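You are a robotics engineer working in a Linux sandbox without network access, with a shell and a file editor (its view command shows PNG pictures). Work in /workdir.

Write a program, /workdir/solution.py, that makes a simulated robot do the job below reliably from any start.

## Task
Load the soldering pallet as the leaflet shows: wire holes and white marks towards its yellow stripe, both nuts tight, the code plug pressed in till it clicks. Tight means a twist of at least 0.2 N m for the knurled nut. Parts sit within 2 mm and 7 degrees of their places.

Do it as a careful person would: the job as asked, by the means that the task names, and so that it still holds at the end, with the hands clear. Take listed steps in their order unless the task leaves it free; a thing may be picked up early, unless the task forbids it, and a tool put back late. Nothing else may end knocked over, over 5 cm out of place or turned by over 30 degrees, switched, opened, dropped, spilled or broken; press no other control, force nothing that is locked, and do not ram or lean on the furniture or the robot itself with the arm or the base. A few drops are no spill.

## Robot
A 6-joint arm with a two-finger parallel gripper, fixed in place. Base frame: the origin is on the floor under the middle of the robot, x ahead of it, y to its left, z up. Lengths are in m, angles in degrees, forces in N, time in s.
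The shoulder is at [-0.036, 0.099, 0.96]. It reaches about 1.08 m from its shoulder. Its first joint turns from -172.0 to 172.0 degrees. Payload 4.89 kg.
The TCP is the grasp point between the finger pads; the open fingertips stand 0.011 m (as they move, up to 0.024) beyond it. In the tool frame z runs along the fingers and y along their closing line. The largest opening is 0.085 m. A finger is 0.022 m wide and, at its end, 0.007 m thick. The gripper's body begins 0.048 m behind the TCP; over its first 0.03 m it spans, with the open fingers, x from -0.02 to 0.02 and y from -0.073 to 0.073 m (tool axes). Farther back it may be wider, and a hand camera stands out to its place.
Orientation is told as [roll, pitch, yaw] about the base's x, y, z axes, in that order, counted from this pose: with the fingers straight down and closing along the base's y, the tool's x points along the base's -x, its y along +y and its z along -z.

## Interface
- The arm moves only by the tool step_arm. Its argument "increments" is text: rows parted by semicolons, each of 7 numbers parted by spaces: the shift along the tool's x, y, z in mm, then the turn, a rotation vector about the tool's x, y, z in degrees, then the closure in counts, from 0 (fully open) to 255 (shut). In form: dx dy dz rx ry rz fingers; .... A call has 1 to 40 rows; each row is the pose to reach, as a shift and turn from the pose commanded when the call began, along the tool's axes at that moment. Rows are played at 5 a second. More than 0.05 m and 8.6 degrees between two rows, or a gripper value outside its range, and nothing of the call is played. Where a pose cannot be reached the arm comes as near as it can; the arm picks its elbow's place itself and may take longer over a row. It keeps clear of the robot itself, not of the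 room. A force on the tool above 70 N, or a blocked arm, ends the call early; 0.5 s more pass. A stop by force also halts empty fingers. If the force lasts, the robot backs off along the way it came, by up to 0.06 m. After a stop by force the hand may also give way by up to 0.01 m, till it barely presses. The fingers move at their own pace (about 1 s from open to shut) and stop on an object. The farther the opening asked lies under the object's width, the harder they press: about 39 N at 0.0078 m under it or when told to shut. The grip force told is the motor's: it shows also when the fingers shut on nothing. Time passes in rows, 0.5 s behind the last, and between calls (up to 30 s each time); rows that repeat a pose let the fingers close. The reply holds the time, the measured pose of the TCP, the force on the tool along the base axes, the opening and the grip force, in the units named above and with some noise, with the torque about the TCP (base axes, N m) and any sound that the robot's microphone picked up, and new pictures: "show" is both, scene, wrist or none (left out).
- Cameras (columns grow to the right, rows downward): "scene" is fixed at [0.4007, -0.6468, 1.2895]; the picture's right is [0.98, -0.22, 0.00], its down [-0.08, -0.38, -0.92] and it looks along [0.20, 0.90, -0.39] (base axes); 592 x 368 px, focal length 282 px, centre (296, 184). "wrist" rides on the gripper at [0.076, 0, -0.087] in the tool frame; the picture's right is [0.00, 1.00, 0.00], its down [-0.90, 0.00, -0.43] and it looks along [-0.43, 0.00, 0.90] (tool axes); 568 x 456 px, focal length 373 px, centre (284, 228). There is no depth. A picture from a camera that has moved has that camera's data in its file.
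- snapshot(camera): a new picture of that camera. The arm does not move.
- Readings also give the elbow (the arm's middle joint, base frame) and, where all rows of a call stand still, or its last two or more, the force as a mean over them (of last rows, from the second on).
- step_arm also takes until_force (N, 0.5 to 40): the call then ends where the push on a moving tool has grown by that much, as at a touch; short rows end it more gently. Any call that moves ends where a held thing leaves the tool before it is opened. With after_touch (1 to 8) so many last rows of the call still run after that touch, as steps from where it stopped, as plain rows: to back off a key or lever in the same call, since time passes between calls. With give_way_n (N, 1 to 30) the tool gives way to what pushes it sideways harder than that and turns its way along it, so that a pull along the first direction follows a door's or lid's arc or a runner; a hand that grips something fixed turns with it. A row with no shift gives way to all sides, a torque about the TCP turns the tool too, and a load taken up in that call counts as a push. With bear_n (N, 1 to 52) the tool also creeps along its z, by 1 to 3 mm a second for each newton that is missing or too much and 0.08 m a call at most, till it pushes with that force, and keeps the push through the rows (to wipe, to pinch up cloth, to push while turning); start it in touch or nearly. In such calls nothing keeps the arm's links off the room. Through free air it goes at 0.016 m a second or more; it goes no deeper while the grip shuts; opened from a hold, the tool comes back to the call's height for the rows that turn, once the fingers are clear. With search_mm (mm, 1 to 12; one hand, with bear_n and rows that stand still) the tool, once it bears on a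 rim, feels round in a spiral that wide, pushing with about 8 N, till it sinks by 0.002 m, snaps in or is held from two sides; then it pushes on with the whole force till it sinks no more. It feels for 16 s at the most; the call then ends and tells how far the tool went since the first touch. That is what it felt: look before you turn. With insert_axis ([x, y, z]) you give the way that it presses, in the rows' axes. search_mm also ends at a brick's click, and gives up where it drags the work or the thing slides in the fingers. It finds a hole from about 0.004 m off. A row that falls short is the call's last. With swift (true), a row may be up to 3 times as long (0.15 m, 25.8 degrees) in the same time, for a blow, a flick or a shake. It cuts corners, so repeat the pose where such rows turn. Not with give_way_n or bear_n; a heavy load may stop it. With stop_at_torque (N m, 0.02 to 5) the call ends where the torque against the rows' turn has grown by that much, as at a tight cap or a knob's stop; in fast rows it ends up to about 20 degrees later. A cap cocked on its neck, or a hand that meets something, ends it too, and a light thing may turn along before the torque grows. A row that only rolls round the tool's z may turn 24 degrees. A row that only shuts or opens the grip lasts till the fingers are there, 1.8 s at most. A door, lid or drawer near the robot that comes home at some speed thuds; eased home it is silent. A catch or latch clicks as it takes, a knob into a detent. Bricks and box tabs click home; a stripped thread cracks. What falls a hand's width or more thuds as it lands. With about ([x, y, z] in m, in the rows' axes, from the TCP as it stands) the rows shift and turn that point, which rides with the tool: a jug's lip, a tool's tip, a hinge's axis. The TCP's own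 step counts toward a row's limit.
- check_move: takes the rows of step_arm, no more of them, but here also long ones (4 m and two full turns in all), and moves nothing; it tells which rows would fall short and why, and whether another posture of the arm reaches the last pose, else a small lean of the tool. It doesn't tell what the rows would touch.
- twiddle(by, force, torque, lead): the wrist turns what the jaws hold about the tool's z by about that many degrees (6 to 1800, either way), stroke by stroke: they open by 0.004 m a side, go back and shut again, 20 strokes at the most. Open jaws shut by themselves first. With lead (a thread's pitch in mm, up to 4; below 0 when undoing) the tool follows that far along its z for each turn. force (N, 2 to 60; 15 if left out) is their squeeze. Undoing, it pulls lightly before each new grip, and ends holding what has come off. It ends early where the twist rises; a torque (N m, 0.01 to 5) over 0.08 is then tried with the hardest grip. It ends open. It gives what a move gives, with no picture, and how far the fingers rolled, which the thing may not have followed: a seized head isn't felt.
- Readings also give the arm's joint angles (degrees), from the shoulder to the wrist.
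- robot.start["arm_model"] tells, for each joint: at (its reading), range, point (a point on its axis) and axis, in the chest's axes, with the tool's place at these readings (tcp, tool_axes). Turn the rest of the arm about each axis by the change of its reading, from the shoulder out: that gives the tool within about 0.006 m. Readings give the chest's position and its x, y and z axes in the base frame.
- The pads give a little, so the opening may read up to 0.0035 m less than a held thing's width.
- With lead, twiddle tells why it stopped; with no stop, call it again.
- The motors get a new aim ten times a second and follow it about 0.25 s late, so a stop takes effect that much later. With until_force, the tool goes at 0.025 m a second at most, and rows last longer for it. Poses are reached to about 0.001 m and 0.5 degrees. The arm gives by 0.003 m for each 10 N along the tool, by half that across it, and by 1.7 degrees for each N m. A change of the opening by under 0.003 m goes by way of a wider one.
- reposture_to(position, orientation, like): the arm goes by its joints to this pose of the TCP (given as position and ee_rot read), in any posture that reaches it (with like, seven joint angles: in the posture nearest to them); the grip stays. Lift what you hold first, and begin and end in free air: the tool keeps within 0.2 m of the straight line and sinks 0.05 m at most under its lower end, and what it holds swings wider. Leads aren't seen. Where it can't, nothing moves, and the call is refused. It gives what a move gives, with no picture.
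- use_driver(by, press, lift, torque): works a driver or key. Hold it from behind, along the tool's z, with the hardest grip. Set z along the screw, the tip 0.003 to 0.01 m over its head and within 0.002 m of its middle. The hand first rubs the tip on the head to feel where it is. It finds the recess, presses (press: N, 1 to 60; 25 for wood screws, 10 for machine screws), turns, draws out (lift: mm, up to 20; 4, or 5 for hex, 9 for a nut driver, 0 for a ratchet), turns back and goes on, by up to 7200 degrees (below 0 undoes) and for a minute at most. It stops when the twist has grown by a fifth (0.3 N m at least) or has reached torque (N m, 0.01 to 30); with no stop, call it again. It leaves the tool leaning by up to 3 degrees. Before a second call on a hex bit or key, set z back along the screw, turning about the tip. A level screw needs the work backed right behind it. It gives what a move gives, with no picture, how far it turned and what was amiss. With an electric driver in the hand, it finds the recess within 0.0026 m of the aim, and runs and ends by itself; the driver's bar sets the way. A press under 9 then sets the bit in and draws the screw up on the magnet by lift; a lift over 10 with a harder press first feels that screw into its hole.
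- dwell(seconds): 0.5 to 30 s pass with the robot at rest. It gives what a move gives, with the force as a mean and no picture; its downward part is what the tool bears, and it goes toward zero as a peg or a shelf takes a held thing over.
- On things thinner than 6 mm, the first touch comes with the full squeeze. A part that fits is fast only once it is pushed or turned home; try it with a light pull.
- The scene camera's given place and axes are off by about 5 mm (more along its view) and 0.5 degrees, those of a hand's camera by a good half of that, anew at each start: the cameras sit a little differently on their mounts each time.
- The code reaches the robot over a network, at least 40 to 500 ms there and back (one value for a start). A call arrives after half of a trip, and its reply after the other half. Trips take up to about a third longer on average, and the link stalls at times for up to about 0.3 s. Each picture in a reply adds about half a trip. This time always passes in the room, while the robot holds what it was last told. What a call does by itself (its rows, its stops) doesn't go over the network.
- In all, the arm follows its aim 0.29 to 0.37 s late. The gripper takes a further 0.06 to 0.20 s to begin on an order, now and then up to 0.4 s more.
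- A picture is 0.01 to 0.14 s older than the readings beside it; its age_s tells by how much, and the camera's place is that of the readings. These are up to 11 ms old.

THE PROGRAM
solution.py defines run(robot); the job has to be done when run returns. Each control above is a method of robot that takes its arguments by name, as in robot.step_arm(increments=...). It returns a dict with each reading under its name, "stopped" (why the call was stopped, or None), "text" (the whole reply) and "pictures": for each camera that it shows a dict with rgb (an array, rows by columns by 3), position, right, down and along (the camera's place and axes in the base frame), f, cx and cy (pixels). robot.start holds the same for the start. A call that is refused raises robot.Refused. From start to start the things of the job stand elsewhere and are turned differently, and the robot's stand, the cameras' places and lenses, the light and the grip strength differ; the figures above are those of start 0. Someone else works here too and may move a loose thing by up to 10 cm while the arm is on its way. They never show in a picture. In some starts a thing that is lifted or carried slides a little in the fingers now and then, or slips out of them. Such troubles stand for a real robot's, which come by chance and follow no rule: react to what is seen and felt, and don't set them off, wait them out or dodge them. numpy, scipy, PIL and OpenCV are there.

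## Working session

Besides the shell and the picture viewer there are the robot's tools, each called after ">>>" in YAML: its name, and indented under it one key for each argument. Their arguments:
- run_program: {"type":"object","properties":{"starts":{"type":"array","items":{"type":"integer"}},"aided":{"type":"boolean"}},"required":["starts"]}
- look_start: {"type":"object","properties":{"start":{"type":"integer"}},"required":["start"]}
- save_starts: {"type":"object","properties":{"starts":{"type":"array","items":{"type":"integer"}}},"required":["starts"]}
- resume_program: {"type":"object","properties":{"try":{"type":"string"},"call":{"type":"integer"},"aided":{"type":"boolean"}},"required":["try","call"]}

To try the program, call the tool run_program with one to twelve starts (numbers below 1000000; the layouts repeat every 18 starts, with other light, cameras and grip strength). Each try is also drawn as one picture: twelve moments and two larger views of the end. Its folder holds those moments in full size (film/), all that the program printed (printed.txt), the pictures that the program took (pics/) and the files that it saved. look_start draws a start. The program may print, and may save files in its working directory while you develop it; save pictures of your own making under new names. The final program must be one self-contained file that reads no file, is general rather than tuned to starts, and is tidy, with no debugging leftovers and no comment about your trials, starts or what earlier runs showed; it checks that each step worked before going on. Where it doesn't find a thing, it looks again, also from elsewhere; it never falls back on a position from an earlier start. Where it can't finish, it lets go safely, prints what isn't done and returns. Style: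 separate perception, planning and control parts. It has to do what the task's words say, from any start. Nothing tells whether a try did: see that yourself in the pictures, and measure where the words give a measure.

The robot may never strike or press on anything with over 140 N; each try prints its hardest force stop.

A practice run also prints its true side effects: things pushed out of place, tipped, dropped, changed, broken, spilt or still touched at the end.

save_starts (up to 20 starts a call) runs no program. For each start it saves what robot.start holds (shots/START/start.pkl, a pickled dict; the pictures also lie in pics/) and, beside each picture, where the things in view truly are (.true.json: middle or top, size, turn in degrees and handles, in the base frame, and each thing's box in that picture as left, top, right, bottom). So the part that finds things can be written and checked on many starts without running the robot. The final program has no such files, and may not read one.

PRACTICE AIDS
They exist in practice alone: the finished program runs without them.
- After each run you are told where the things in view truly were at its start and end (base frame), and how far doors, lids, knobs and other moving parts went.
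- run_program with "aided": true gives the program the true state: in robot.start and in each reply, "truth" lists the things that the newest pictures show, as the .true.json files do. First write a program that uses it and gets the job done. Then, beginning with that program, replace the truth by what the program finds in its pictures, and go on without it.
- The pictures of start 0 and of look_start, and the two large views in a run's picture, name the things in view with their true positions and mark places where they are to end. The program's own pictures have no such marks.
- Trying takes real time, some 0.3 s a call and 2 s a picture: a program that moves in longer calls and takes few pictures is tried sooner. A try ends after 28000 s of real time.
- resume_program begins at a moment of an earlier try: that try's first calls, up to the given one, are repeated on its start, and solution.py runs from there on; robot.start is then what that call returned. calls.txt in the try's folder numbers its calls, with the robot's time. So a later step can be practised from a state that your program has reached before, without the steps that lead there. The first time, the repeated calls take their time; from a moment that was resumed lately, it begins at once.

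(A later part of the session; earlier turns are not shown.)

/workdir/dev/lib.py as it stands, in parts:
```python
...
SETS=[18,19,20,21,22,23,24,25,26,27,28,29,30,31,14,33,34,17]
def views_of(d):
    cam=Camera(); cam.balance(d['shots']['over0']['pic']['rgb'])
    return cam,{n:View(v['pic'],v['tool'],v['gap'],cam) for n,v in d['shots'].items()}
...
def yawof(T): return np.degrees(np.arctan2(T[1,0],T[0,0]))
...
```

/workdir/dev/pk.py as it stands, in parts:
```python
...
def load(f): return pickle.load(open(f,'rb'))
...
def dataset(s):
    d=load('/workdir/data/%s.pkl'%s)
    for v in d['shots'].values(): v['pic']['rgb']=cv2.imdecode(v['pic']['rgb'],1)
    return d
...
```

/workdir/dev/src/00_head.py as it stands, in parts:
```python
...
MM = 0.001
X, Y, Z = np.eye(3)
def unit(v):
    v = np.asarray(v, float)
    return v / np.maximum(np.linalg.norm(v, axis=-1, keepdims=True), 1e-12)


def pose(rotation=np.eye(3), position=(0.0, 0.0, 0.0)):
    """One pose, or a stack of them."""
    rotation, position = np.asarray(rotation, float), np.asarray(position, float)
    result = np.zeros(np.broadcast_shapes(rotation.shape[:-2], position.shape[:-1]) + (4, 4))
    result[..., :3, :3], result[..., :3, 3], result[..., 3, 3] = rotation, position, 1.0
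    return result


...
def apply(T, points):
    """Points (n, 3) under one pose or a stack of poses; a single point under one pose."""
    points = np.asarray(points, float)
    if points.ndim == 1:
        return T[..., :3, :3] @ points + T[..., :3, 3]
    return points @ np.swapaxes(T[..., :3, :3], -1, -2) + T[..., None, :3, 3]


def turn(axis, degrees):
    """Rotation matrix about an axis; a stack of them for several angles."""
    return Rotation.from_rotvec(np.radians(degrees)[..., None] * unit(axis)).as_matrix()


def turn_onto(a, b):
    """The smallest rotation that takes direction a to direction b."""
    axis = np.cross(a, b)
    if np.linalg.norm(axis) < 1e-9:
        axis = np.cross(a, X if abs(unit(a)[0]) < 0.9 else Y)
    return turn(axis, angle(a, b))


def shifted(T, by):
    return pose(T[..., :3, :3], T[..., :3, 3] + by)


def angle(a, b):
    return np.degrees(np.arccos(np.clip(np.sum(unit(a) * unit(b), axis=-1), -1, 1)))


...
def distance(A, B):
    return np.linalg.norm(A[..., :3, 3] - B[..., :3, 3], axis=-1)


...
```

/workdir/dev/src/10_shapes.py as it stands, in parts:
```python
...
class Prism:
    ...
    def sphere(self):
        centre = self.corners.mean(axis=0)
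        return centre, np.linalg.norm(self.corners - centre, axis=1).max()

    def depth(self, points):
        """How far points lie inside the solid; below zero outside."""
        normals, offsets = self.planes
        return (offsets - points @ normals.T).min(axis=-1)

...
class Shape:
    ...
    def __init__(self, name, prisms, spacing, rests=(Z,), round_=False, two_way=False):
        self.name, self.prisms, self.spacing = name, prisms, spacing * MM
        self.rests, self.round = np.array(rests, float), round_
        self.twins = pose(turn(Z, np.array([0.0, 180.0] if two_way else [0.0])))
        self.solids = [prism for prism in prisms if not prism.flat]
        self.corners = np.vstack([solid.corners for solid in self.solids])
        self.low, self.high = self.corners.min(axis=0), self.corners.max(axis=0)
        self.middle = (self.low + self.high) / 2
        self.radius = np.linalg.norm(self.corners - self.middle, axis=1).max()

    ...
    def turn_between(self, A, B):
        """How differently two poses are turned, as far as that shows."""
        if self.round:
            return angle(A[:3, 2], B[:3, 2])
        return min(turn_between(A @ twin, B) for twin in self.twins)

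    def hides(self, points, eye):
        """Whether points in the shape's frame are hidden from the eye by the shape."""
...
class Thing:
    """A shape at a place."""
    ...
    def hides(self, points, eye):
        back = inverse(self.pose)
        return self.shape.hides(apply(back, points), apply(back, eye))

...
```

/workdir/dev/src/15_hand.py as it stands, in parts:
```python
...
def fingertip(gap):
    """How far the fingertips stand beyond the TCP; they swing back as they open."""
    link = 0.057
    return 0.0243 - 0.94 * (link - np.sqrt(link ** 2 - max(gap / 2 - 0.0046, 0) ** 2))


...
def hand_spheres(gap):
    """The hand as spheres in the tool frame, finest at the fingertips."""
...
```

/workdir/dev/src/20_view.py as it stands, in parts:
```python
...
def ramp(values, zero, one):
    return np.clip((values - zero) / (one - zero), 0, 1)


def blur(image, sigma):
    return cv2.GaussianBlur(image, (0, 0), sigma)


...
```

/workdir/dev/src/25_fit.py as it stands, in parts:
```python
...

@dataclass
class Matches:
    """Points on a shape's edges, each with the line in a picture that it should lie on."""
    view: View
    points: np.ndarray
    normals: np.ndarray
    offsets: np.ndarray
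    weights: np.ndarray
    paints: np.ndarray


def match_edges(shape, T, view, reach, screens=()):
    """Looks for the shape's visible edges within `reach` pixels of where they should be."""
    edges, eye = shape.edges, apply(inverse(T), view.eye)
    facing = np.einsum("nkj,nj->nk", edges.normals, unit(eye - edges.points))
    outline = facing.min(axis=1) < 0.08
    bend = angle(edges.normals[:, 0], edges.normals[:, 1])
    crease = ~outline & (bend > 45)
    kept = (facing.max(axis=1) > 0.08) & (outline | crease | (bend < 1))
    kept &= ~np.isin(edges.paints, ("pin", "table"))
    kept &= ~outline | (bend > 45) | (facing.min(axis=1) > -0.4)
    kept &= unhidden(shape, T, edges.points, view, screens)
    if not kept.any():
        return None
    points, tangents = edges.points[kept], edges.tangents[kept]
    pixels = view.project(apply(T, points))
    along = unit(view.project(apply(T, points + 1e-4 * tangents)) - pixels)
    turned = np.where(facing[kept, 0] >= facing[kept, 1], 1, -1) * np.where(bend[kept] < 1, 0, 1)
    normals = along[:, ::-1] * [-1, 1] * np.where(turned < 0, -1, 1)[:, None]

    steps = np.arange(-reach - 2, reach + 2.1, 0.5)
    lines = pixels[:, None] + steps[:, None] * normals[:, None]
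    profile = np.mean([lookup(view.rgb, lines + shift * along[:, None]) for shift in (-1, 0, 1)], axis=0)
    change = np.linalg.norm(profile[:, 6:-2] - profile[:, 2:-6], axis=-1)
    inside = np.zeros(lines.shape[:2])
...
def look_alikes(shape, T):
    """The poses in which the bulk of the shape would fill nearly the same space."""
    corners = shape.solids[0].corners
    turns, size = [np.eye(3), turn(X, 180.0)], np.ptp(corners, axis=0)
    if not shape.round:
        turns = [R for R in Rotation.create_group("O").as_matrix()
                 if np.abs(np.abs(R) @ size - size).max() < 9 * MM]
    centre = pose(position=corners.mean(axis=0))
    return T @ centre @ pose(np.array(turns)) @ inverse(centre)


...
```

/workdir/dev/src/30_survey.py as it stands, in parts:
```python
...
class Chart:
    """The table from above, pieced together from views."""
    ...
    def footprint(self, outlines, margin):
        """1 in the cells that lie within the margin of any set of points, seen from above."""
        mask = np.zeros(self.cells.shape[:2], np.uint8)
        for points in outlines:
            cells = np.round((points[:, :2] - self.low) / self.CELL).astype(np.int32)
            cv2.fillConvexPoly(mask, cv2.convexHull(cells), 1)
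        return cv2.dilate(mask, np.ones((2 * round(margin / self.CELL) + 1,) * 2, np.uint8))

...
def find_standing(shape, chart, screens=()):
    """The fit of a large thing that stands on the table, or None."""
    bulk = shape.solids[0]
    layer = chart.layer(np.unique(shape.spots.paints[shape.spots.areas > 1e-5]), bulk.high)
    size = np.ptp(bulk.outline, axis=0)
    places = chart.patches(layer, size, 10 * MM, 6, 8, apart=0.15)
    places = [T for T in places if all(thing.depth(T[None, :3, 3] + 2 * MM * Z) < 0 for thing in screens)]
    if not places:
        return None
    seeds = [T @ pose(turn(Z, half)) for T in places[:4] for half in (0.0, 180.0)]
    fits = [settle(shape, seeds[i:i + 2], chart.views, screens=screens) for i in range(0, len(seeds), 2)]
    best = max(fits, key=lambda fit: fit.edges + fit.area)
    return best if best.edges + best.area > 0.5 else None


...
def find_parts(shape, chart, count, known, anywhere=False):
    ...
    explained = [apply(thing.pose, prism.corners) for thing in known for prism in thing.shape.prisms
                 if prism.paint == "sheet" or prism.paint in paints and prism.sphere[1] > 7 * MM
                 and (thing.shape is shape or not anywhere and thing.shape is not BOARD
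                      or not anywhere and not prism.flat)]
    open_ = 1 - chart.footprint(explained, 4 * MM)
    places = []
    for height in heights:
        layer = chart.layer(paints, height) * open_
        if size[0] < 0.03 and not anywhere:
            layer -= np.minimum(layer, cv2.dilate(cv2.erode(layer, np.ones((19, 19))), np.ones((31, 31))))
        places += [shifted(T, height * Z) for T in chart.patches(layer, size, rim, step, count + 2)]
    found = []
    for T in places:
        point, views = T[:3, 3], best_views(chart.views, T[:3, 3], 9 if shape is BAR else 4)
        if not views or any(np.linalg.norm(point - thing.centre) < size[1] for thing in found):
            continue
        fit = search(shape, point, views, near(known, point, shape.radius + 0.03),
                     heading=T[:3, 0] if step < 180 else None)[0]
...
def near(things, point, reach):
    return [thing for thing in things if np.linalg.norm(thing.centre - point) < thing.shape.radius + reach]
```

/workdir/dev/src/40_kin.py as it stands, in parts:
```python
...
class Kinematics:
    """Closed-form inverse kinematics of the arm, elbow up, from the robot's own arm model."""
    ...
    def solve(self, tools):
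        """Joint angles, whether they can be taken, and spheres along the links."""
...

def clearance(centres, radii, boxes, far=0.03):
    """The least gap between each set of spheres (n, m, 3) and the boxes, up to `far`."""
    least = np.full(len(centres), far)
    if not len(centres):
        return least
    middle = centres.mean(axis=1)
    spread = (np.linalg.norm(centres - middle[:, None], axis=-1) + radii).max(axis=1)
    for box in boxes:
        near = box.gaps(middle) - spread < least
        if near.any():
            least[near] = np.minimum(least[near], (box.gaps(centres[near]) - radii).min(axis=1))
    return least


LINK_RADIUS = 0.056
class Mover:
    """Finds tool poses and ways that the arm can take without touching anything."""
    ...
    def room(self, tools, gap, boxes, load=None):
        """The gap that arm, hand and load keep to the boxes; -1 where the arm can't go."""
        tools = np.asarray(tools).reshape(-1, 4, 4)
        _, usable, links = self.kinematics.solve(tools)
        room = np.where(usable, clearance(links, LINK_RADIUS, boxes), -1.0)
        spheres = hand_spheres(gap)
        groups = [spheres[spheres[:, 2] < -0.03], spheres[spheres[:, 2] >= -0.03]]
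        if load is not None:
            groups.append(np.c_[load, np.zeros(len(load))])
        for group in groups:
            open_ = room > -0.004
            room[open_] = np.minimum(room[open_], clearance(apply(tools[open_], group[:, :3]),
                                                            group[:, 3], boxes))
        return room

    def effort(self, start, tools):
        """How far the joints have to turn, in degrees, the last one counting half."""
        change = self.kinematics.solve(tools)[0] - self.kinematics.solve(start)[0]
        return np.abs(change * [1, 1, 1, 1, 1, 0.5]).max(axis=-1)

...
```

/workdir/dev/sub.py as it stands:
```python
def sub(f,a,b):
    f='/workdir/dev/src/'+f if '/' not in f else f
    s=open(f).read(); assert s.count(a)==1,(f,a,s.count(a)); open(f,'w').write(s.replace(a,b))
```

View /workdir/view/a.png

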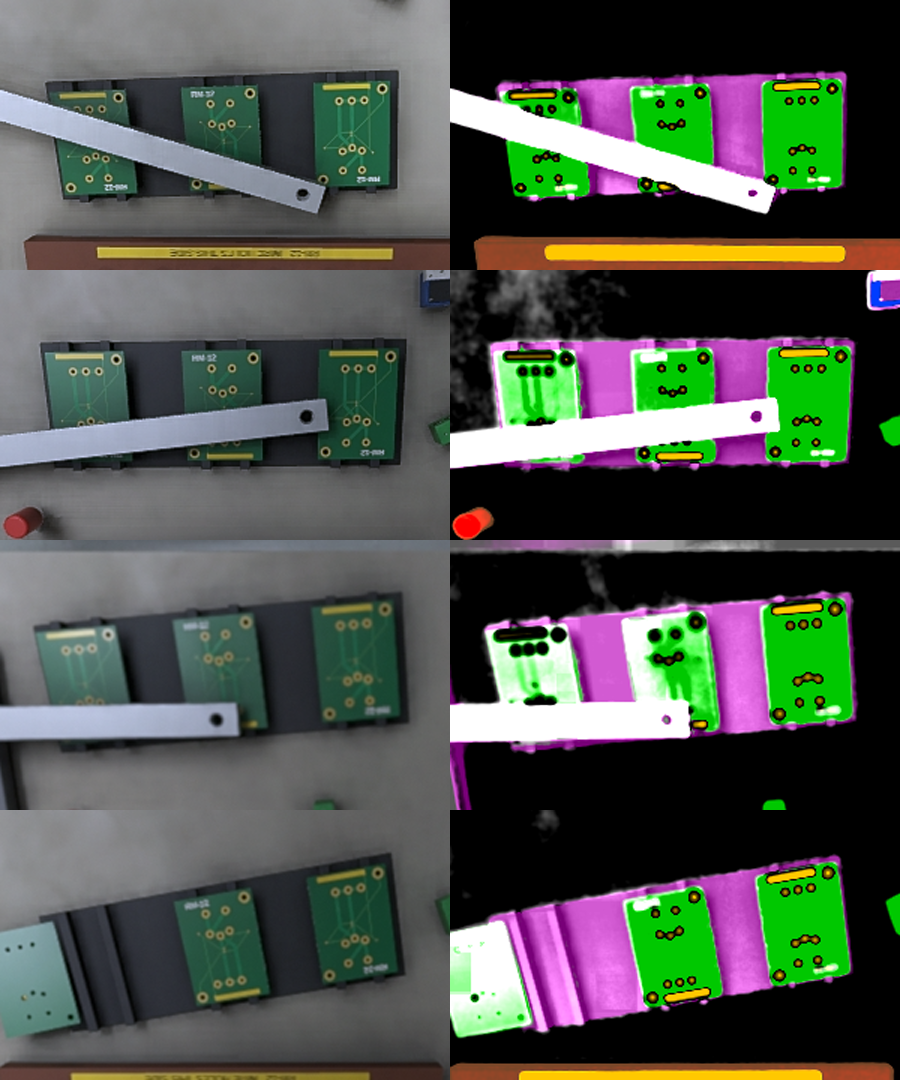

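```bash
cd /workdir; export OMP_NUM_THREADS=1 OPENBLAS_NUM_THREADS=1
python - <<'E'
import sys; sys.path.insert(0,'dev')
from sub import sub
sub('30_survey.py','''        if size[0] < 0.03 and not anywhere:
''','''        if shape is BOARD:
            under_bar = chart.footprint([thing.corners for thing in known if thing.shape is BAR], 6 * MM)
            layer = np.where(under_bar, cv2.morphologyEx(layer, cv2.MORPH_CLOSE, np.ones((15, 15))), layer)
        if size[0] < 0.03 and not anywhere:
''')
sub('10_shapes.py','''        self.twins = pose(turn(Z, np.array([0.0, 180.0] if two_way else [0.0])))
''','''        self.twins = pose(turn(Z, np.arange(0.0, 360, 15 if round_ else 180 if two_way else 360)))
''')
sub('10_shapes.py','''        self.corners = np.vstack([solid.corners for solid in self.solids])
''','''        self.bulk = self.solids[0]
        self.corners = np.vstack([solid.corners for solid in self.solids])
''')
sub('10_shapes.py','''    def depth(self, points):
        """How far points lie inside the thing; below zero outside."""''','''    def lies_on(self, other):
        """Whether this thing is in the way of lifting the other."""
        spots = other.shape.spots
        hidden = self.hides(apply(other.pose, spots.points), other.centre + 5 * Z)
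        upward = np.maximum(spots.normals @ other.pose[2, :3], 0) * spots.areas
        return self is not other and upward @ hidden > 25 * MM ** 2

    def depth(self, points):
        """How far points lie inside the thing; below zero outside."""''')
sub('25_fit.py','corners = shape.solids[0].corners','corners = shape.bulk.corners')
sub('30_survey.py','bulk = shape.solids[0]','bulk = shape.bulk')
s=open('dev/src/40_kin.py').read()
a=s.index('@dataclass\nclass Box'); b=s.index('def clearance')
s=s[:a]+'''@dataclass
class Obstacle:
    """A box, or the upright cylinder inside it."""
    pose: np.ndarray
    half: np.ndarray
    round: bool = False

    @classmethod
    def between(cls, frame, low, high, round_=False):
        low, high = np.asarray(low, float), np.asarray(high, float)
        return cls(frame @ pose(position=(low + high) / 2), (high - low) / 2, round_)

    def gaps(self, points):
        """Signed distance of points to the obstacle."""
        local = (points - self.pose[:3, 3]) @ self.pose[:3, :3]
        a, b, c = (np.abs(local[..., i]) - self.half[i] for i in range(3))
        if self.round:
            a, b = np.hypot(local[..., 0], local[..., 1]) - self.half[0], -1.0
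        outside = np.sqrt(sum(np.maximum(over, 0) ** 2 for over in (a, b, c)))
        return outside + np.minimum(np.maximum(np.maximum(a, b), c), 0)


def obstacles_of(things):
    return [Obstacle.between(thing.pose @ solid.frame, [*solid.outline.min(axis=0), solid.low],
                             [*solid.outline.max(axis=0), solid.high], len(solid.outline) > 4)
            for thing in things for solid in thing.shape.solids]


def floor_at(height):
    """Everything under that height, in front of the robot."""
    return Obstacle.between(pose(), [0.1, -1.5, 0], [2, 1.5, height])


'''+s[b:]
s=s.replace('boxes','obstacles').replace('for box in obstacles','for obstacle in obstacles').replace('box.gaps','obstacle.gaps')
s=s.replace('spheres = hand_spheres(gap)','spheres = hand_spheres(round(gap, 4))')
open('dev/src/40_kin.py','w').write(s)
E
cat > dev/src/50_grip.py <<'E'
# ---- Grips ---------------------------------------------------------------------------

# For each part: the axes that the fingers may close along, and how far the tool may lean
# while the part goes into the pallet.
HANDLING = {TERMINAL: ((1, 0), 25), RELAY: ((1, 0), 25), BOARD: ((0, 1), 25),
            BAR: ((1, 2), 25), NUT: ((1,), 1), PLUG: ((1,), 55)}
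STEEPEST = 73.0             # the farthest that the tool is ever tilted
PLAYS = (7 * MM, 4 * MM, 2.5 * MM)      # how far each open finger may stand off from a part
RISES = np.array([0, 3, 7, 12, 19, 28, 42, 60]) * MM


@dataclass
class Grips:
    """Tool poses in a part's frame, the width that each closes on, and how poorly it holds."""
    tools: np.ndarray
    widths: np.ndarray
    costs: np.ndarray


@lru_cache
def grips_of(shape):
    corners = shape.bulk.corners
    centre, size, found = corners.mean(axis=0), np.ptp(corners, axis=0), []
    for index in HANDLING[shape][0]:
        axis, face = np.eye(3)[index], np.minimum(size, 0.07)
        face[[0, index] if shape.round else index] = 0
        contacts = np.array(list(product(*[
            (np.arange(n) - (n - 1) / 2) * side / n
            for side, n in zip(face, np.clip(np.ceil(face / (0.4 * MM)), 1, 30))])))
        margin = min(1.5 * MM, 0.25 * size.min())
        for side, tilt in product((1,) if shape.round else (1, -1), np.arange(0, 360, 7.5)):
            forward = turn(axis, tilt) @ (-Y if index == 2 else -Z)
            R = np.column_stack([np.cross(side * axis, forward), side * axis, forward])
            across, _, along = (contacts @ R).T
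            step = max(MM * size.min() / 0.008 if size.min() < 0.008 else MM, np.ptp(along) / 16)
            tips = np.r_[np.arange(along.max(), along.min() + margin, -step),
                         along.max() + np.array([0.4, 1, 2, 3, 4.5]) * MM]
            for tip, aside in product(tips, np.array([0, -4, 4, -8, 8]) * MM * max(1, face.max() / 0.05)):
                held = ((np.abs(across - aside) < 0.011 - margin)
                        & (along < tip - margin) & (along > tip - 0.036))
                if held.sum() > 2 and tip - along.min() < (0.2 if shape is BAR else 0.05):
                    off_centre = np.linalg.norm(contacts[held, :2].mean(axis=0))
                    place = centre + aside * R[:, 0] + (tip - fingertip(size[index])) * forward
                    found.append((pose(R, place), size[index], held.mean(),
                                  (off_centre / (0.012 + 0.1 * face.max())) ** 2 + 12 * abs(aside)
                                  + 0.4 * (index != HANDLING[shape][0][0])
                                  + 0.3 * ramp(tip - along.min(), 0.008, 0.0)))
    tools, widths, shares, costs = map(np.array, zip(*found))
    return Grips(tools, widths, costs - 0.8 * np.log(shares / shares.max()))


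def way_out(tools):
    """The direction nearest to straight up in which open fingers slide off a part."""
    closing = tools[..., :3, 1]
    return unit(Z - closing[..., 2:] * closing)


def lowest_of_hand(tools, gap, ups):
    """The height of the hand's lowest point along each `up`."""
    spheres = hand_spheres(round(gap, 4))
    local = np.einsum("nij,ni->nj", tools[:, :3, :3], ups)
    return (local @ spheres[:, :3].T - spheres[:, 3]).min(axis=1) + np.sum(tools[:, :3, 3] * ups, axis=1)


def tilt_cost(tilt):
    return np.where(tilt < STEEPEST, 0.5 * (tilt / 45) ** 2 + ramp(tilt, 55, STEEPEST), np.inf)


def tightness(room, wanted=3 * MM):
    return np.where(room > 0.15 * MM, 1.5 * ramp(room, wanted, 0) ** 2, np.inf)


@lru_cache
def lay_downs(shape):
    """For each way to lie and each grip: the cost of setting the part down so, and its rotation.

    The part may lean when it is let go, as long as it then falls the right way."""
    grips, options = grips_of(shape), []
    weighed = shape.corners - shape.bulk.sphere[0]
    for up in shape.rests:
        back = -grips.tools[:, :3, 2]
        towards = unit(back - np.outer(back @ up, up) + 1e-6 * np.roll(up, 1))

        def leaning(lean):
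            ups = np.cos(np.radians(lean)) * up + np.sin(np.radians(lean)) * towards
            return ups, -(ups @ weighed.T).min(axis=1)

        costs, best = np.full(len(back), np.inf), np.zeros((len(back), 3))
        heights = np.array([leaning(lean)[1] for lean in range(0, 90, 5)])
        rising = np.cumprod(np.diff(heights, axis=0) > -0.15 * MM, axis=0)
        for i, lean in enumerate(range(0, 75, 5)):
            ups, height = leaning(lean)
            tilt, lift = angle(back, ups), np.zeros(len(back))
            stable = (rising[i + 1] > 0) & (heights[i + 2] > heights[i] + 0.05 * MM) & (tilt < STEEPEST)
            for width in np.unique(grips.widths[stable]):
                mine = stable & (grips.widths == width)
                lift[mine] = lowest_of_hand(grips.tools[mine], width + 2 * PLAYS[-1], ups[mine])
            room = lift - (ups @ shape.corners.T).min(axis=1)
            cost = np.where(stable, tilt_cost(tilt) + tightness(room) + lean / 40
                            + 40 * (height - heights[0]), np.inf)
            best[cost < costs], costs = ups[cost < costs], np.minimum(cost, costs)
        options.append((up, costs, best))
    return options


def ranked(costs, surcharge, batch=60):
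    """Yields (total, index) from the least total up; surcharges are worked out only as needed."""
    order, waiting = np.argsort(costs), []
    order = order[np.isfinite(costs[order])]
    for first in range(0, len(order), batch):
        some = order[first:first + batch]
        waiting = sorted(waiting + [entry for entry in zip(costs[some] + surcharge(some), some)
                                    if np.isfinite(entry[0])])
        while waiting and waiting[0][0] <= costs[some[-1]]:
            yield waiting.pop(0)
    yield from waiting


@dataclass
class Plan:
    """How a part is picked up, and where it is let go."""
    start: np.ndarray       # the part's pose now
    grip: np.ndarray        # the tool's pose in the part's frame
    width: float
    play: float             # how far the fingers stand off before they close
    end: np.ndarray         # the part's pose when it is let go
    end_play: float
    final: bool             # whether that is its place in the pallet
    cost: float


class Planner:
    """Chooses grips, and places to set parts down, among the things on the table."""

    def __init__(self, mover, fixed):
        self.mover, self.fixed = mover, fixed

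    def access(self, tools, widths, things, part=None, plays=PLAYS):
        """The cost of getting the fingers in and out at these poses, and the play to do it with."""
        costs, chosen = np.full(len(tools), np.inf), np.zeros(len(tools))
        around, own = obstacles_of(things) + self.fixed, obstacles_of([part] if part else [])
        for width in np.unique(widths):
            floor = lowest_of_hand(tools, width, np.tile(Z, (len(tools), 1))) - TABLE
            mine = np.flatnonzero((widths == width) & (floor > 0))
            shut = self.mover.room(tools[mine], width, around + [floor_at(TABLE - 0.005)], far=0.006)
            mine, shut = mine[shut > 0], shut[shut > 0]
            paths = shifted(tools[mine, None], RISES[:, None] * way_out(tools[mine])[:, None])
            for play in plays:
                if len(mine):
                    room = self.mover.room(paths, width + 2 * play, around + own, far=0.006)
                    room = room.reshape(len(mine), -1).min(axis=1)
                    cost = (tightness(floor[mine]) + tightness(np.minimum(room, shut))
                            + 0.3 * ramp(room, 0.006, 0.003) + 10 * (plays[0] - play))
                    better = cost < costs[mine]
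                    costs[mine[better]], chosen[mine[better]] = cost[better], play
        return costs, chosen

    def _pickups(self, part, things, grip_costs):
        """Yields (cost, the part's pose, the grip's index, play), the best first."""
        grips, T = grips_of(part.shape), part.pose
        if part.shape.round:
            T = T @ pose(turn(Z, np.degrees(np.arctan2(T[2, 1], T[2, 0]))))
        starts, usable = T @ part.shape.twins, np.flatnonzero(np.isfinite(grip_costs))
        tools = (starts[:, None] @ grips.tools[usable]).reshape(-1, 4, 4)
        index, plays = np.tile(usable, len(starts)), np.zeros(len(tools))
        joints, reachable, _ = self.mover.kinematics.solve(tools)
        costs = (grips.costs[index] + grip_costs[index] + tilt_cost(angle(tools[:, :3, 2], -Z))
                 + 0.1 * (joints[:, 5] / 180) ** 2 + np.where(reachable, 0, np.inf))

        def surcharge(some):
            cost, plays[some] = self.access(tools[some], grips.widths[index[some]], things, part)
            return cost

        for cost, i in ranked(costs, surcharge):
            yield cost, starts[i // len(usable)], index[i], plays[i]

    def direct(self, part, goal, things):
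        """A plan that takes the part straight to its place, or None."""
        grips = grips_of(part.shape)
        lean = angle(grips.tools[:, :3, 2], -Z)
        usable = np.flatnonzero(lean < HANDLING[part.shape][1])
        ends = goal @ part.shape.twins[::3 if part.shape.round else 1]
        tools = (ends[:, None] @ grips.tools[usable]).reshape(-1, 4, 4)
        costs, plays = self.access(tools, np.tile(grips.widths[usable], len(ends)),
                                   near(things, goal[:3, 3], 0.25), plays=PLAYS[1:])
        costs = costs + 0.1 * (self.mover.kinematics.solve(tools)[0][:, 5] / 180) ** 2
        costs, plays = costs.reshape(len(ends), -1), plays.reshape(len(ends), -1)
        grip_costs = np.full(len(lean), np.inf)
        grip_costs[usable] = costs.min(axis=0) + 2 * tilt_cost(lean[usable])
        for cost, start, i, play in self._pickups(part, things, grip_costs):
            column = np.searchsorted(usable, i)
            row = costs[:, column].argmin()
            return Plan(start, grips.tools[i], grips.widths[i], play, ends[row], plays[row, column], True, cost)
        return None

    def aside(self, part, things, bare):
        """A plan that sets the part down on the bare table, as upright as it can; or None."""
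        grips, options = grips_of(part.shape), lay_downs(part.shape)
        costs = np.array([cost + 5 * ramp(angle(up, Z), 0, 90) + 5 * ramp(angle(up, Z), 90, 180)
                          for up, cost, _ in options])
        tried = []
        for cost, start, i, play in self._pickups(part, things, costs.min(axis=0)):
            up, _, ups = options[costs[:, i].argmin()]
            if any(turn_between(grips.tools[i], other) < 1 for other in tried):
                continue
            tried.append(grips.tools[i])
            end = self.berth(Thing(part.shape, start), grips.tools[i], grips.widths[i], ups[i], things, bare)
            if end:
                return Plan(start, grips.tools[i], grips.widths[i], play, *end, False, cost)
            if len(tried) > 12:
                break
        return None

    def berth(self, part, grip, width, up, things, bare):
        """A free place for a part that is let go with that direction up: its pose and the play."""
        shape, turns = part.shape, pose(turn(Z, np.arange(0.0, 360, 15)) @ turn_onto(up, Z))
        turns = turns @ pose(position=-shape.middle)
        turns[:, 2, 3] += TABLE - apply(turns[0], shape.corners)[:, 2].min()
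        ends = shifted(turns, np.c_[bare.spots, np.zeros(len(bare.spots))][:, None]).reshape(-1, 4, 4)
        tools = ends @ grip
        joints, reachable, _ = self.mover.kinematics.solve(tools)
        outline = apply(ends, shape.middle + np.linspace(-1, 1, 13)[:, None] * shape.high[0] * X)
        space = bare.space(outline).min(axis=1) - np.ptp(shape.corners, axis=0)[1:].max() / 2
        far = np.linalg.norm((ends[:, :3, 3] - self.mover.kinematics.shoulder)[:, :2], axis=1)
        costs = (2 * ramp(space, 0.045, 0.005) ** 2 + 2 * distance(ends, part.pose) + 2 * ramp(far, 0.8, 0.95)
                 + self.mover.effort(part.pose @ grip, tools) / 300 + 0.5 * ramp(np.abs(joints[:, 4] - 90), 40, 70)
                 + np.where(reachable & (space > 0.005), 0, np.inf))
        costs[np.argsort(costs)[1500:]] = np.inf
        sideways = abs(tools[0, 2, 1]) > 0.2
        plays = np.zeros(len(ends))

        def surcharge(some):
            cost, plays[some] = self.access(tools[some], np.full(len(some), width), things,
                                            plays=PLAYS[-1:] if sideways else PLAYS)
            return cost

        floor = tightness(lowest_of_hand(tools[:1], width, Z[None])[0] - TABLE)
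        for _, i in ranked(costs + floor, lambda some: surcharge(some) - floor):
            return ends[i], plays[i]
        return None


E
cat >> dev/src/30_survey.py <<'E'
class BareTable:
    """Where the table is free, as far as a chart and the known things show."""

    def __init__(self, chart, things, ignoring=()):
        self.chart = chart
        standing = [thing.corners[thing.corners[:, 2] < TABLE + 4 * MM] for thing in things]
        free = (blur(chart.layer(("table",), 0.0), 2) > 0.5) & chart.footprint([np.vstack(standing)], 0)
        free |= chart.footprint([thing.corners for thing in ignoring
                                 if thing.corners[:, 2].min() < TABLE + 2 * MM], 0)
        free &= 1 - chart.footprint([thing.corners for thing in things if thing not in ignoring], 0)
        self.room = cv2.distanceTransform(np.pad(free, 1), cv2.DIST_L2, 5)[1:-1, 1:-1] * chart.CELL
        self.spots = chart.cells[::6, ::6][self.room[::6, ::6] > 0.014]

    def space(self, points):
        """How far points (n, m, 3) are from the nearest thing, seen from above."""
        cells = np.round((points[..., :2] - self.chart.low) / self.chart.CELL).astype(int)
        cells = np.clip(cells, 0, np.array(self.room.shape[::-1]) - 1)
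        return self.room[cells[..., 1], cells[..., 0]]


E
python - <<'E'
import sys; sys.path.insert(0,'dev')
from sub import sub
sub('40_kin.py','def room(self, tools, gap, obstacles, load=None):','def room(self, tools, gap, obstacles, load=None, far=0.03):')
sub('40_kin.py','clearance(links, LINK_RADIUS, obstacles), -1.0)','clearance(links, LINK_RADIUS, obstacles, far), -1.0)')
sub('40_kin.py','group[:, 3], obstacles))','group[:, 3], obstacles, far))')
sub('40_kin.py','def clearance(centres, radii, obstacles, far=0.03):','def clearance(centres, radii, obstacles, far):')
E
cat > dev/t_plan.py <<'E'
from lib import *
import pickle
cal=pickle.load(open('/workdir/data/cal.pkl','rb'))
SH={s.name:s for s in (PALLET,LEAFLET,BAR,BOARD,NUT,TERMINAL,RELAY,PLUG)+FURNISHINGS}
PLACES={TERMINAL:[(x,-21,14) for x in STATIONS],RELAY:[(x,15,14) for x in STATIONS],BOARD:[(x,0,31) for x in STATIONS],BAR:[(0,-5,32.6)],NUT:[(*s,44.6) for s in STUDS],PLUG:[(*SOCKET,9)]}
def desc(p,sh):
    t=p.start@p.grip; e=p.end@p.grip; tip=apply(p.grip,fingertip(p.width)*Z)*1000
    return '%s c%.1f w%.0f tip(%.0f,%.0f,%.1f) tilt%.0f>%.0f play%.0f/%.0f'%('D' if p.final else 'A%.0f'%angle(p.end[:3,2],Z),p.cost,p.width*1000,*tip,angle(t[:3,2],-Z),angle(e[:3,2],-Z),p.play*1000,p.end_play*1000)
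def rested(sh,T):
    ups=sh.rests; 
    if sh.round and 75<angle(T[:3,2],Z)<105: return T
    up=Z if angle(T[:3,2],Z)<75 else ups[np.argmin(angle(ups@T[:3,:3].T,Z))]
    R=turn_onto(T[:3,:3]@up,Z)@T[:3,:3]; T2=pose(R,apply(T,sh.middle))@pose(position=-sh.middle)
    T2[2,3]+=TABLE-apply(T2,sh.corners)[:,2].min(); return T2
if __name__=='__main__':
  for sh in HANDLING:
    t0=time.time(); g=grips_of(sh); t1=time.time(); o=lay_downs(sh); print(sh.name,len(g.costs),[int(np.isfinite(c).sum()) for _,c,_ in o],'%.1f %.1f'%(t1-t0,time.time()-t1))
  for s in [int(a) for a in sys.argv[1:]] or SETS:
    d=dataset(s); cam,V=views_of(d); cam.mount=cal[s][0]; P=cal[s][1]
    chart=Chart([V[n] for n in V if n.startswith('surv')],P[:2,3]+[-.3,-.56],P[:2,3]+[.2,.4])
    things=[Thing(SH[n],T) for n,T in pickle.load(open('/workdir/data/world_%d.pkl'%s,'rb'))]
    pl=Planner(Mover(Kinematics(d['start'])),[]); T0=time.time(); print('---',s,s%18)
    for sh,places in PLACES.items():
        for part,place in zip([t for t in things if t.shape is sh],places):
            t0=time.time(); goal=P@pose(position=np.array(place)*MM); msg=[]; tilt=angle(part.pose[:3,2],Z)
            for o in things:
                if o.shape in PLACES and o.lies_on(part):
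                    rest=[t for t in things if t is not o]; p=pl.aside(o,rest,BareTable(chart,things,[o])); msg.append('[%s %s]'%(o.shape.name,p and desc(p,o.shape)))
                    if p: o.pose=rested(o.shape,p.end)
            for k in range(4):
                rest=[t for t in things if t is not part]
                p=pl.direct(part,goal,rest)
                if p is None or p.cost>3.5 and k<2:
                    if p: msg.append('(%.1f)'%p.cost)
                    p=pl.aside(part,rest,BareTable(chart,things,[part])) or p
                if p is None: msg.append('NONE'); break
                msg.append(desc(p,sh)); part.pose=goal if p.final else rested(sh,p.end)
                if p.final: break
            if len(msg)>1 or not p or p.cost>2 or time.time()-t0>5 or len(sys.argv)==2: print(' ',sh.name.split()[-1],'t%.0f'%tilt,' | '.join(msg),'%.1fs'%(time.time()-t0),flush=True)
E
(python dev/t_survey.py 18 19 20 21 22 23 24 25 26 > /tmp/s1.txt 2>&1 &  python dev/t_survey.py 27 28 29 30 31 14 33 34 17 > /tmp/s2.txt 2>&1; wait); cat /tmp/s1.txt /tmp/s2.txt | grep -E 'MISS|\(e[0-9][0-9]+ t[-0-9]*\)[ ;]|Err' | cut -d';' -f1,3-; python dev/t_plan.py 31
```

```text
24 pallet 3 -1 -0.4 q1.66; bar 1.76; board 1.69 1.67 1.62; nut 1.80 1.74; terminal 1.85 1.80 1.78; relay 1.66 1.37(e479 t152) 1.37 1.35X; plug 1.46 5+20s
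28 pallet 1 5 -0.1 q1.66; bar 1.86; board 1.69 1.68 1.26; nut 1.85 1.41; terminal 1.93 1.89 1.86; relay 1.50 1.37 1.34(e544 t159) 1.31(e506 t117)X; plug 1.59 8+24s
33 pallet 2 -1 0.2 q1.52; bar 1.77; board 1.77 1.70 1.66; nut 1.73 MISSING; terminal 1.85 1.78 1.56; relay 1.73 1.35 1.30; plug 1.54 6+19s
screw terminal 18848 [6852, 4817, 4817, 9773, 9778, 3656] 0.8 1.4
relay 19060 [7040, 8646, 8646, 6800, 6939, 6938] 0.8 2.0
board 15100 [10152, 10152] 0.5 0.4
clamp bar 17632 [15900, 15678, 15678, 15900] 0.7 0.9
knurled nut 1948 [1171, 586, 1143] 0.1 0.1
code plug 3400 [1401, 2135, 1383] 0.1 0.1
--- 31 13
  terminal t3 D c1.3 w12 tip(0,0,8.3) tilt3>0 play7/4 1.1s
  terminal t2 D c1.3 w12 tip(0,0,8.3) tilt2>0 play7/4 1.2s
  terminal t3 D c3.3 w23 tip(0,8,8.3) tilt11>8 play7/4 1.1s
  relay t1 D c1.2 w19 tip(0,0,8.3) tilt1>0 play7/4 2.0s
  relay t2 D c1.1 w19 tip(0,0,8.3) tilt2>0 play7/4 2.0s
  relay t10 D c1.2 w19 tip(0,0,8.3) tilt10>0 play7/4 2.0s
  board t0 D c0.9 w46 tip(0,0,-2.7) tilt7>7 play7/4 9.2s
  board t1 D c0.8 w46 tip(0,1,-3.8) tilt7>7 play7/4 9.8s
  board t1 D c0.8 w46 tip(0,-0,-2.7) tilt8>8 play7/4 10.1s
  bar t5 D c1.6 w18 tip(0,0,6.2) tilt5>0 play7/4 4.2s
  nut t2 D c0.1 w26 tip(-0,-0,4.0) tilt2>0 play7/4 1.6s
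  nut t3 D c0.2 w26 tip(-0,-0,4.6) tilt3>0 play7/4 1.6s
  plug t2 D c0.3 w15 tip(-0,0,17.1) tilt2>0 play7/4 22.7s
```

```bash
cd /workdir; export OMP_NUM_THREADS=1 OPENBLAS_NUM_THREADS=1
python - <<'E'
import sys; sys.path.insert(0,'dev')
from sub import sub
s=open('dev/src/50_grip.py').read()
a=s.index('    def _pickups'); b=s.index('    def aside')
s=s[:a]+'''    def _pickups(self, part, things, grip_costs, grip_surcharge=np.zeros_like):
        """Yields (cost, the part's pose, the grip's index, play), the best first."""
        grips, T = grips_of(part.shape), part.pose
        if part.shape.round:
            T = T @ pose(turn(Z, np.degrees(np.arctan2(T[2, 1], T[2, 0]))))
        starts, usable = T @ part.shape.twins, np.flatnonzero(np.isfinite(grip_costs))
        tools = (starts[:, None] @ grips.tools[usable]).reshape(-1, 4, 4)
        index, plays = np.tile(usable, len(starts)), np.zeros(len(tools))
        joints, reachable, _ = self.mover.kinematics.solve(tools)
        costs = (grips.costs[index] + grip_costs[index] + tilt_cost(angle(tools[:, :3, 2], -Z))
                 + 0.1 * (joints[:, 5] / 180) ** 2 + np.where(reachable, 0, np.inf))

        def surcharge(some):
            cost = grip_surcharge(index[some]).astype(float)
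            open_ = some[np.isfinite(cost)]
            extra, plays[open_] = self.access(tools[open_], grips.widths[index[open_]], things, part)
            cost[np.isfinite(cost)] += extra
            return cost

        for cost, i in ranked(costs, surcharge):
            yield cost, starts[i // len(usable)], index[i], plays[i]

    def direct(self, part, goal, things):
        """A plan that takes the part straight to its place, or None."""
        grips = grips_of(part.shape)
        lean = angle(grips.tools[:, :3, 2], -Z)
        ends, around = goal @ part.shape.twins[::3 if part.shape.round else 1], near(things, goal[:3, 3], 0.25)
        arrivals = {}

        def arrival(indices):
            new = np.setdiff1d(indices, list(arrivals)).astype(int)
            tools = (ends[:, None] @ grips.tools[new]).reshape(-1, 4, 4)
            costs, plays = self.access(tools, np.tile(grips.widths[new], len(ends)), around, plays=PLAYS[1:])
            costs += 0.2 * (self.mover.kinematics.solve(tools)[0][:, 5] / 180) ** 2
            for column, i in enumerate(new):
                row = costs[column::len(new)].argmin()
                arrivals[i] = costs[column::len(new)][row], ends[row], plays[column::len(new)][row]
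            return np.array([arrivals[i][0] for i in indices])

        lean_costs = np.where(lean < HANDLING[part.shape][1], lean / 25, np.inf)
        for cost, start, i, play in self._pickups(part, things, lean_costs, arrival):
            return Plan(start, grips.tools[i], grips.widths[i], play, *arrivals[i][1:], True, cost)
        return None

'''+s[b:]
open('dev/src/50_grip.py','w').write(s)
E
(python dev/t_plan.py 18 19 20 21 22 23 24 25 26 > /tmp/s1.txt 2>&1 &  python dev/t_plan.py 27 28 29 30 31 14 33 34 17 > /tmp/s2.txt 2>&1; wait); tail -qn +7 /tmp/s1.txt /tmp/s2.txt
```

```text
--- 18 0
  board t1 D c2.0 w46 tip(0,0,-4.3) tilt1>0 play7/4 7.1s
  board t1 [knurled nut A0 c0.2 w26 tip(-1,-0,4.7) tilt4>8 play7/7] | D c0.9 w46 tip(0,0,-4.3) tilt1>0 play7/4 3.0s
  nut t176 A100 c7.6 w26 tip(-6,-0,3.6) tilt41>35 play7/7 | A15 c1.6 w26 tip(-5,-0,11.1) tilt32>52 play7/7 | D c0.0 w26 tip(-0,-0,3.0) tilt0>0 play7/4 1.2s
--- 19 1
  terminal t27 (4.1) | A0 c1.1 w23 tip(0,-1,6.1) tilt23>15 play7/7 | D c1.3 w12 tip(0,0,8.3) tilt0>0 play7/4 1.9s
  bar t91 A35 c3.5 w10 tip(-1,-5,7.0) tilt7>55 play7/2 | D c1.9 w18 tip(0,0,6.2) tilt0>0 play7/4 2.4s
--- 20 2
  relay t89 A35 c2.0 w19 tip(2,0,7.6) tilt14>40 play7/7 | D c1.2 w19 tip(0,0,8.3) tilt0>0 play7/4 1.7s
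  board t37 [knurled nut A0 c0.7 w26 tip(-4,-0,4.6) tilt36>0 play7/7] | D c2.2 w64 tip(-3,0,-1.8) tilt22>15 play7/4 7.6s
--- 21 3
  terminal t33 A0 c1.9 w23 tip(0,-3,10.7) tilt37>38 play7/7 | D c1.3 w12 tip(0,0,8.3) tilt0>0 play7/4 2.0s
  relay t90 A30 c1.9 w19 tip(-5,0,10.9) tilt15>45 play7/7 | D c1.2 w19 tip(0,0,8.3) tilt0>0 play7/4 1.3s
  nut t68 A0 c1.2 w26 tip(-8,-0,12.5) tilt16>53 play7/7 | D c0.0 w26 tip(-0,-0,3.0) tilt0>0 play7/4 2.7s
--- 22 4
--- 23 5
--- 24 6
  relay t152 A40 c4.0 w15 tip(0,-7,13.1) tilt58>58 play7/7 | D c1.2 w19 tip(0,0,8.3) tilt0>0 play7/4 1.6s
--- 25 7
  terminal t91 A25 c3.4 w23 tip(0,3,5.4) tilt31>35 play2/7 | D c1.3 w12 tip(0,0,8.3) tilt0>0 play7/4 1.4s
  bar t93 A35 c3.5 w10 tip(-1,-5,7.0) tilt8>55 play7/2 | NONE 3.9s
--- 26 8
  terminal t20 A10 c1.3 w12 tip(-6,0,6.9) tilt17>28 play7/7 | D c1.3 w12 tip(0,0,8.3) tilt0>0 play7/4 1.1s
  relay t1 (3.8) | A0 c1.3 w15 tip(0,-1,7.0) tilt22>22 play7/7 | D c1.2 w19 tip(0,0,8.3) tilt0>0 play7/4 1.0s
--- 27 9
  board t0 [clamp bar A0 c1.2 w18 tip(0,0,4.2) tilt6>0 play7/7] | D c0.9 w46 tip(0,0,-4.3) tilt0>0 play7/4 1.6s
  nut t178 A100 c7.8 w26 tip(-6,-0,3.6) tilt43>35 play7/7 | A15 c1.6 w26 tip(-5,-0,11.1) tilt32>52 play7/7 | D c0.0 w26 tip(-0,-0,3.0) tilt0>0 play7/4 1.2s
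--- 28 10
  relay t159 A105 c7.5 w15 tip(0,-0,8.2) tilt11>52 play7/7 | A30 c2.3 w15 tip(0,-3,7.1) tilt23>38 play7/7 | D c1.2 w19 tip(0,0,8.3) tilt0>0 play7/4 2.9s
  board t0 [knurled nut A0 c0.1 w26 tip(-0,-0,4.0) tilt4>0 play7/7] | D c0.9 w46 tip(0,0,-4.3) tilt0>0 play7/4 1.0s
  nut t39 A0 c0.4 w26 tip(10,-0,8.2) tilt9>30 play7/7 | D c0.0 w26 tip(-0,-0,3.0) tilt0>0 play7/4 1.7s
--- 29 11
--- 30 12
  board t0 [clamp bar A0 c1.3 w18 tip(0,0,4.2) tilt5>0 play7/4] | D c0.9 w46 tip(0,0,-4.3) tilt0>0 play7/4 1.6s
--- 31 13
  terminal t3 (3.6) | A0 c0.9 w23 tip(0,-4,5.6) tilt11>8 play7/7 | D c1.3 w12 tip(0,0,8.3) tilt0>0 play7/4 1.9s
--- 14 14
  terminal t90 A25 c3.3 w23 tip(0,3,5.4) tilt30>35 play4/7 | D c1.3 w12 tip(0,0,8.3) tilt0>0 play7/4 2.0s
  terminal t88 A25 c3.0 w23 tip(0,3,5.4) tilt28>35 play7/7 | D c1.3 w12 tip(0,0,8.3) tilt0>0 play7/4 1.6s
  terminal t91 A25 c4.5 w23 tip(0,6,2.7) tilt39>28 play2/7 | D c1.3 w12 tip(0,0,8.3) tilt0>0 play7/4 1.6s
--- 33 15
  relay t90 A25 c2.2 w19 tip(0,0,8.2) tilt23>42 play7/7 | D c1.2 w19 tip(0,0,8.3) tilt0>0 play7/4 2.2s
  board t170 A70 c6.0 w64 tip(-0,0,-3.9) tilt54>50 play4/7 | D c2.6 w46 tip(0,0,0.6) tilt0>0 play7/4 7.9s
--- 34 16
  board t1 [clamp bar A0 c0.9 w18 tip(-6,0,2.2) tilt2>0 play7/7] | D c0.9 w46 tip(0,0,-4.3) tilt1>0 play7/4 0.8s
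--- 17 17
  relay t91 A90 c6.3 w19 tip(0,0,17.0) tilt21>22 play7/7 | A35 c2.1 w19 tip(2,0,7.6) tilt15>40 play7/4 | D c1.2 w19 tip(0,0,8.3) tilt0>0 play7/4 2.0s
  relay t90 A35 c2.9 w19 tip(2,0,4.6) tilt15>40 play7/4 | D c1.2 w19 tip(0,0,8.3) tilt0>0 play7/4 1.9s
  relay t1 D c2.5 w19 tip(-1,0,10.5) tilt15>15 play7/4 0.8s
  board t0 D c3.2 w64 tip(-4,0,1.1) tilt15>15 play7/4 7.5s
  bar t65 D c3.2 w18 tip(0,0,6.2) tilt65>0 play7/4 1.1s
```

```bash
cd /workdir; export OMP_NUM_THREADS=1 OPENBLAS_NUM_THREADS=1
python - <<'E'
import sys; sys.path.insert(0,'dev')
from sub import sub
sub('50_grip.py','''        heights = np.array([leaning(lean)[1] for lean in range(0, 90, 5)])
        rising = np.cumprod(np.diff(heights, axis=0) > -0.15 * MM, axis=0)
        for i, lean in enumerate(range(0, 75, 5)):
            ups, height = leaning(lean)
            tilt, lift = angle(back, ups), np.zeros(len(back))
            stable = (rising[i + 1] > 0) & (heights[i + 2] > heights[i] + 0.05 * MM) & (tilt < STEEPEST)
''','''        heights = np.array([leaning(lean)[1] for lean in range(91)])
        tipping = np.cumprod(heights > np.maximum.accumulate(heights) - 0.03 * MM, axis=0).sum(axis=0) - 4
        for lean in range(0, 75, 5):
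            ups, height = leaning(lean)
            tilt, lift = angle(back, ups), np.zeros(len(back))
            stable = (lean < tipping - 12) & (tilt < STEEPEST)
''')
sub('50_grip.py','tightness(room) + lean / 40\n                            + 40 * (height - heights[0]), np.inf)','tightness(room)\n                            + 0.3 * (lean > 0) + 4 * (lean / np.maximum(tipping, 1)) ** 2, np.inf)')
sub('50_grip.py','            ups, height = leaning(lean)\n','            ups = leaning(lean)[0]\n')
E
cat > /tmp/d.py <<'E'
import sys; sys.path.insert(0,'/workdir/dev')
from t_plan import *
s=25;d=dataset(s); P=cal[s][1]; print(P[:3,3])
things=[Thing(SH[n],T) for n,T in pickle.load(open('/workdir/data/world_%d.pkl'%s,'rb'))]
for t in things: print(t.shape.name,((t.centre-P[:3,3])*1000).round(),round(angle(t.pose[:3,2],Z)),round(yawof(t.pose)))
K=Kinematics(d['start'])
for p in ((0,-5,32),(-124,-5,50),(124,-5,50)):
    print(K.solve(P@pose(turn(X,180.),np.array(p)*MM))[:2])
E
python /tmp/d.py; python dev/t_plan.py 25 14 33 | tail -n +7
```

```text
[0.7249817  0.33490858 0.73999999]
pallet [ 0.  0. 26.] 0 -90
leaflet [245.   5. 132.] 0 -87
leaflet [ 316. -532.  132.] 0 -74
clamp parts block [ -50. -225.    8.] 0 90
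flat parts block [-66. 217.   4.] 0 -92
board rest [-149.    7.    7.] 0 -104
plug carton [-183. -360.    8.] 0 -85
board case [  80. -375.    9.] 0 -6
clamp bar [-209.   93.    9.] 93 76
board [-148.    7.   14.] 0 76
board [-129.   85.   14.] 0 -104
board [-168.  -70.   15.] 0 -104
knurled nut [96. 26.  6.] 7 -58
knurled nut [ -77. -320.    6.] 1 133
screw terminal [-32. 233.  19.] 1 70
screw terminal [-137.  286.    6.] 91 -25
screw terminal [ 85. -17.  11.] 1 131
relay [-199.  267.   11.] 1 69
relay [ 70. 203.  12.] 1 -151
relay [  2. 172.  19.] 1 116
code plug [ -25. -367.   17.] 1 59
(array([ 16.4856784 ,  47.4890762 ,  79.05410315, 126.5431743 ,
        90.00001249, -73.52695171]), np.True_)
(array([ 25.22492247,  53.98431808,  63.04022732, 117.0245385 ,
        90.00001158, -64.78770764]), np.True_)
(array([  6.58634715,  40.84809372,  88.72204678, 129.57013767,
        90.00001318, -83.42628296]), np.True_)
--- 25 7
  terminal t91 A15 c4.2 w23 tip(0,6,3.4) tilt53>23 play2/7 | D c1.3 w12 tip(0,0,8.3) tilt0>0 play7/4 1.5s
  bar t93 A35 c3.3 w10 tip(-1,-5,7.0) tilt8>55 play7/2 | NONE 4.1s
--- 14 14
  terminal t90 A15 c4.0 w23 tip(0,4,6.6) tilt38>38 play2/7 | D c1.3 w12 tip(0,0,8.3) tilt0>0 play7/4 1.5s
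  terminal t88 A15 c3.7 w23 tip(0,4,6.6) tilt35>38 play7/7 | D c1.3 w12 tip(0,0,8.3) tilt0>0 play7/4 1.2s
  terminal t91 A15 c5.4 w23 tip(0,7,4.4) tilt46>30 play2/7 | D c1.3 w12 tip(0,0,8.3) tilt0>0 play7/4 1.2s
--- 33 15
  relay t90 A20 c2.8 w19 tip(0,0,8.2) tilt23>48 play7/7 | D c1.2 w19 tip(0,0,8.3) tilt0>0 play7/4 1.5s
  board t170 A70 c6.3 w64 tip(-0,0,-3.9) tilt54>50 play4/7 | D c2.6 w46 tip(0,0,0.6) tilt0>0 play7/4 6.2s
```

```bash
cd /workdir; export OMP_NUM_THREADS=1 OPENBLAS_NUM_THREADS=1
cat > /tmp/d.py <<'E'
import sys; sys.path.insert(0,'/workdir/dev')
from t_plan import *
s=25;d=dataset(s); P=cal[s][1]; cam,V=views_of(d); cam.mount=cal[s][0]
chart=Chart([V[n] for n in V if n.startswith('surv')],P[:2,3]+[-.3,-.56],P[:2,3]+[.2,.4])
things=[Thing(SH[n],T) for n,T in pickle.load(open('/workdir/data/world_%d.pkl'%s,'rb'))]
for sh in (TERMINAL,RELAY,BOARD):
    for part,place in zip([t for t in things if t.shape is sh],PLACES[sh]): part.pose=P@pose(position=np.array(place)*MM)
pl=Planner(Mover(Kinematics(d['start'])),[])
part=[t for t in things if t.shape is BAR][0]; rest=[t for t in things if t is not part]
b=BareTable(chart,things,[part]); p=pl.aside(part,rest,b); print(p.end.round(3)); part.pose=rested(BAR,p.end); print(part.pose.round(3))
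print(next(pl._pickups(part,rest,np.zeros(len(grips_of(BAR).costs)))))
im=cv2.applyColorMap(np.clip(b.room*3000,0,255).astype(np.uint8),cv2.COLORMAP_VIRIDIS)
for t in things: cv2.polylines(im,[cv2.convexHull(((t.corners[:,:2]-chart.low)/chart.CELL).astype(np.int32))],True,(0,0,255))
cv2.imwrite('/workdir/view/a.png',cv2.resize(im,None,fx=1.5,fy=1.5))
E
python /tmp/d.py
```

```text
[[ 0.023 -0.822  0.569  0.65 ]
 [ 0.997 -0.023 -0.075  0.351]
 [ 0.075  0.569  0.819  0.754]
 [ 0.     0.     0.     1.   ]]
[[ 0.    -1.    -0.     0.653]
 [ 1.     0.    -0.     0.351]
 [ 0.     0.     1.     0.74 ]
 [ 0.     0.     0.     1.   ]]Traceback (most recent call last):
  File "/tmp/d.py", line 11, in <module>
    print(next(pl._pickups(part,rest,np.zeros(len(grips_of(BAR).costs)))))
          ~~~~^^^^^^^^^^^^^^^^^^^^^^^^^^^^^^^^^^^^^^^^^^^^^^^^^^^^^^^^^^^
StopIteration
```

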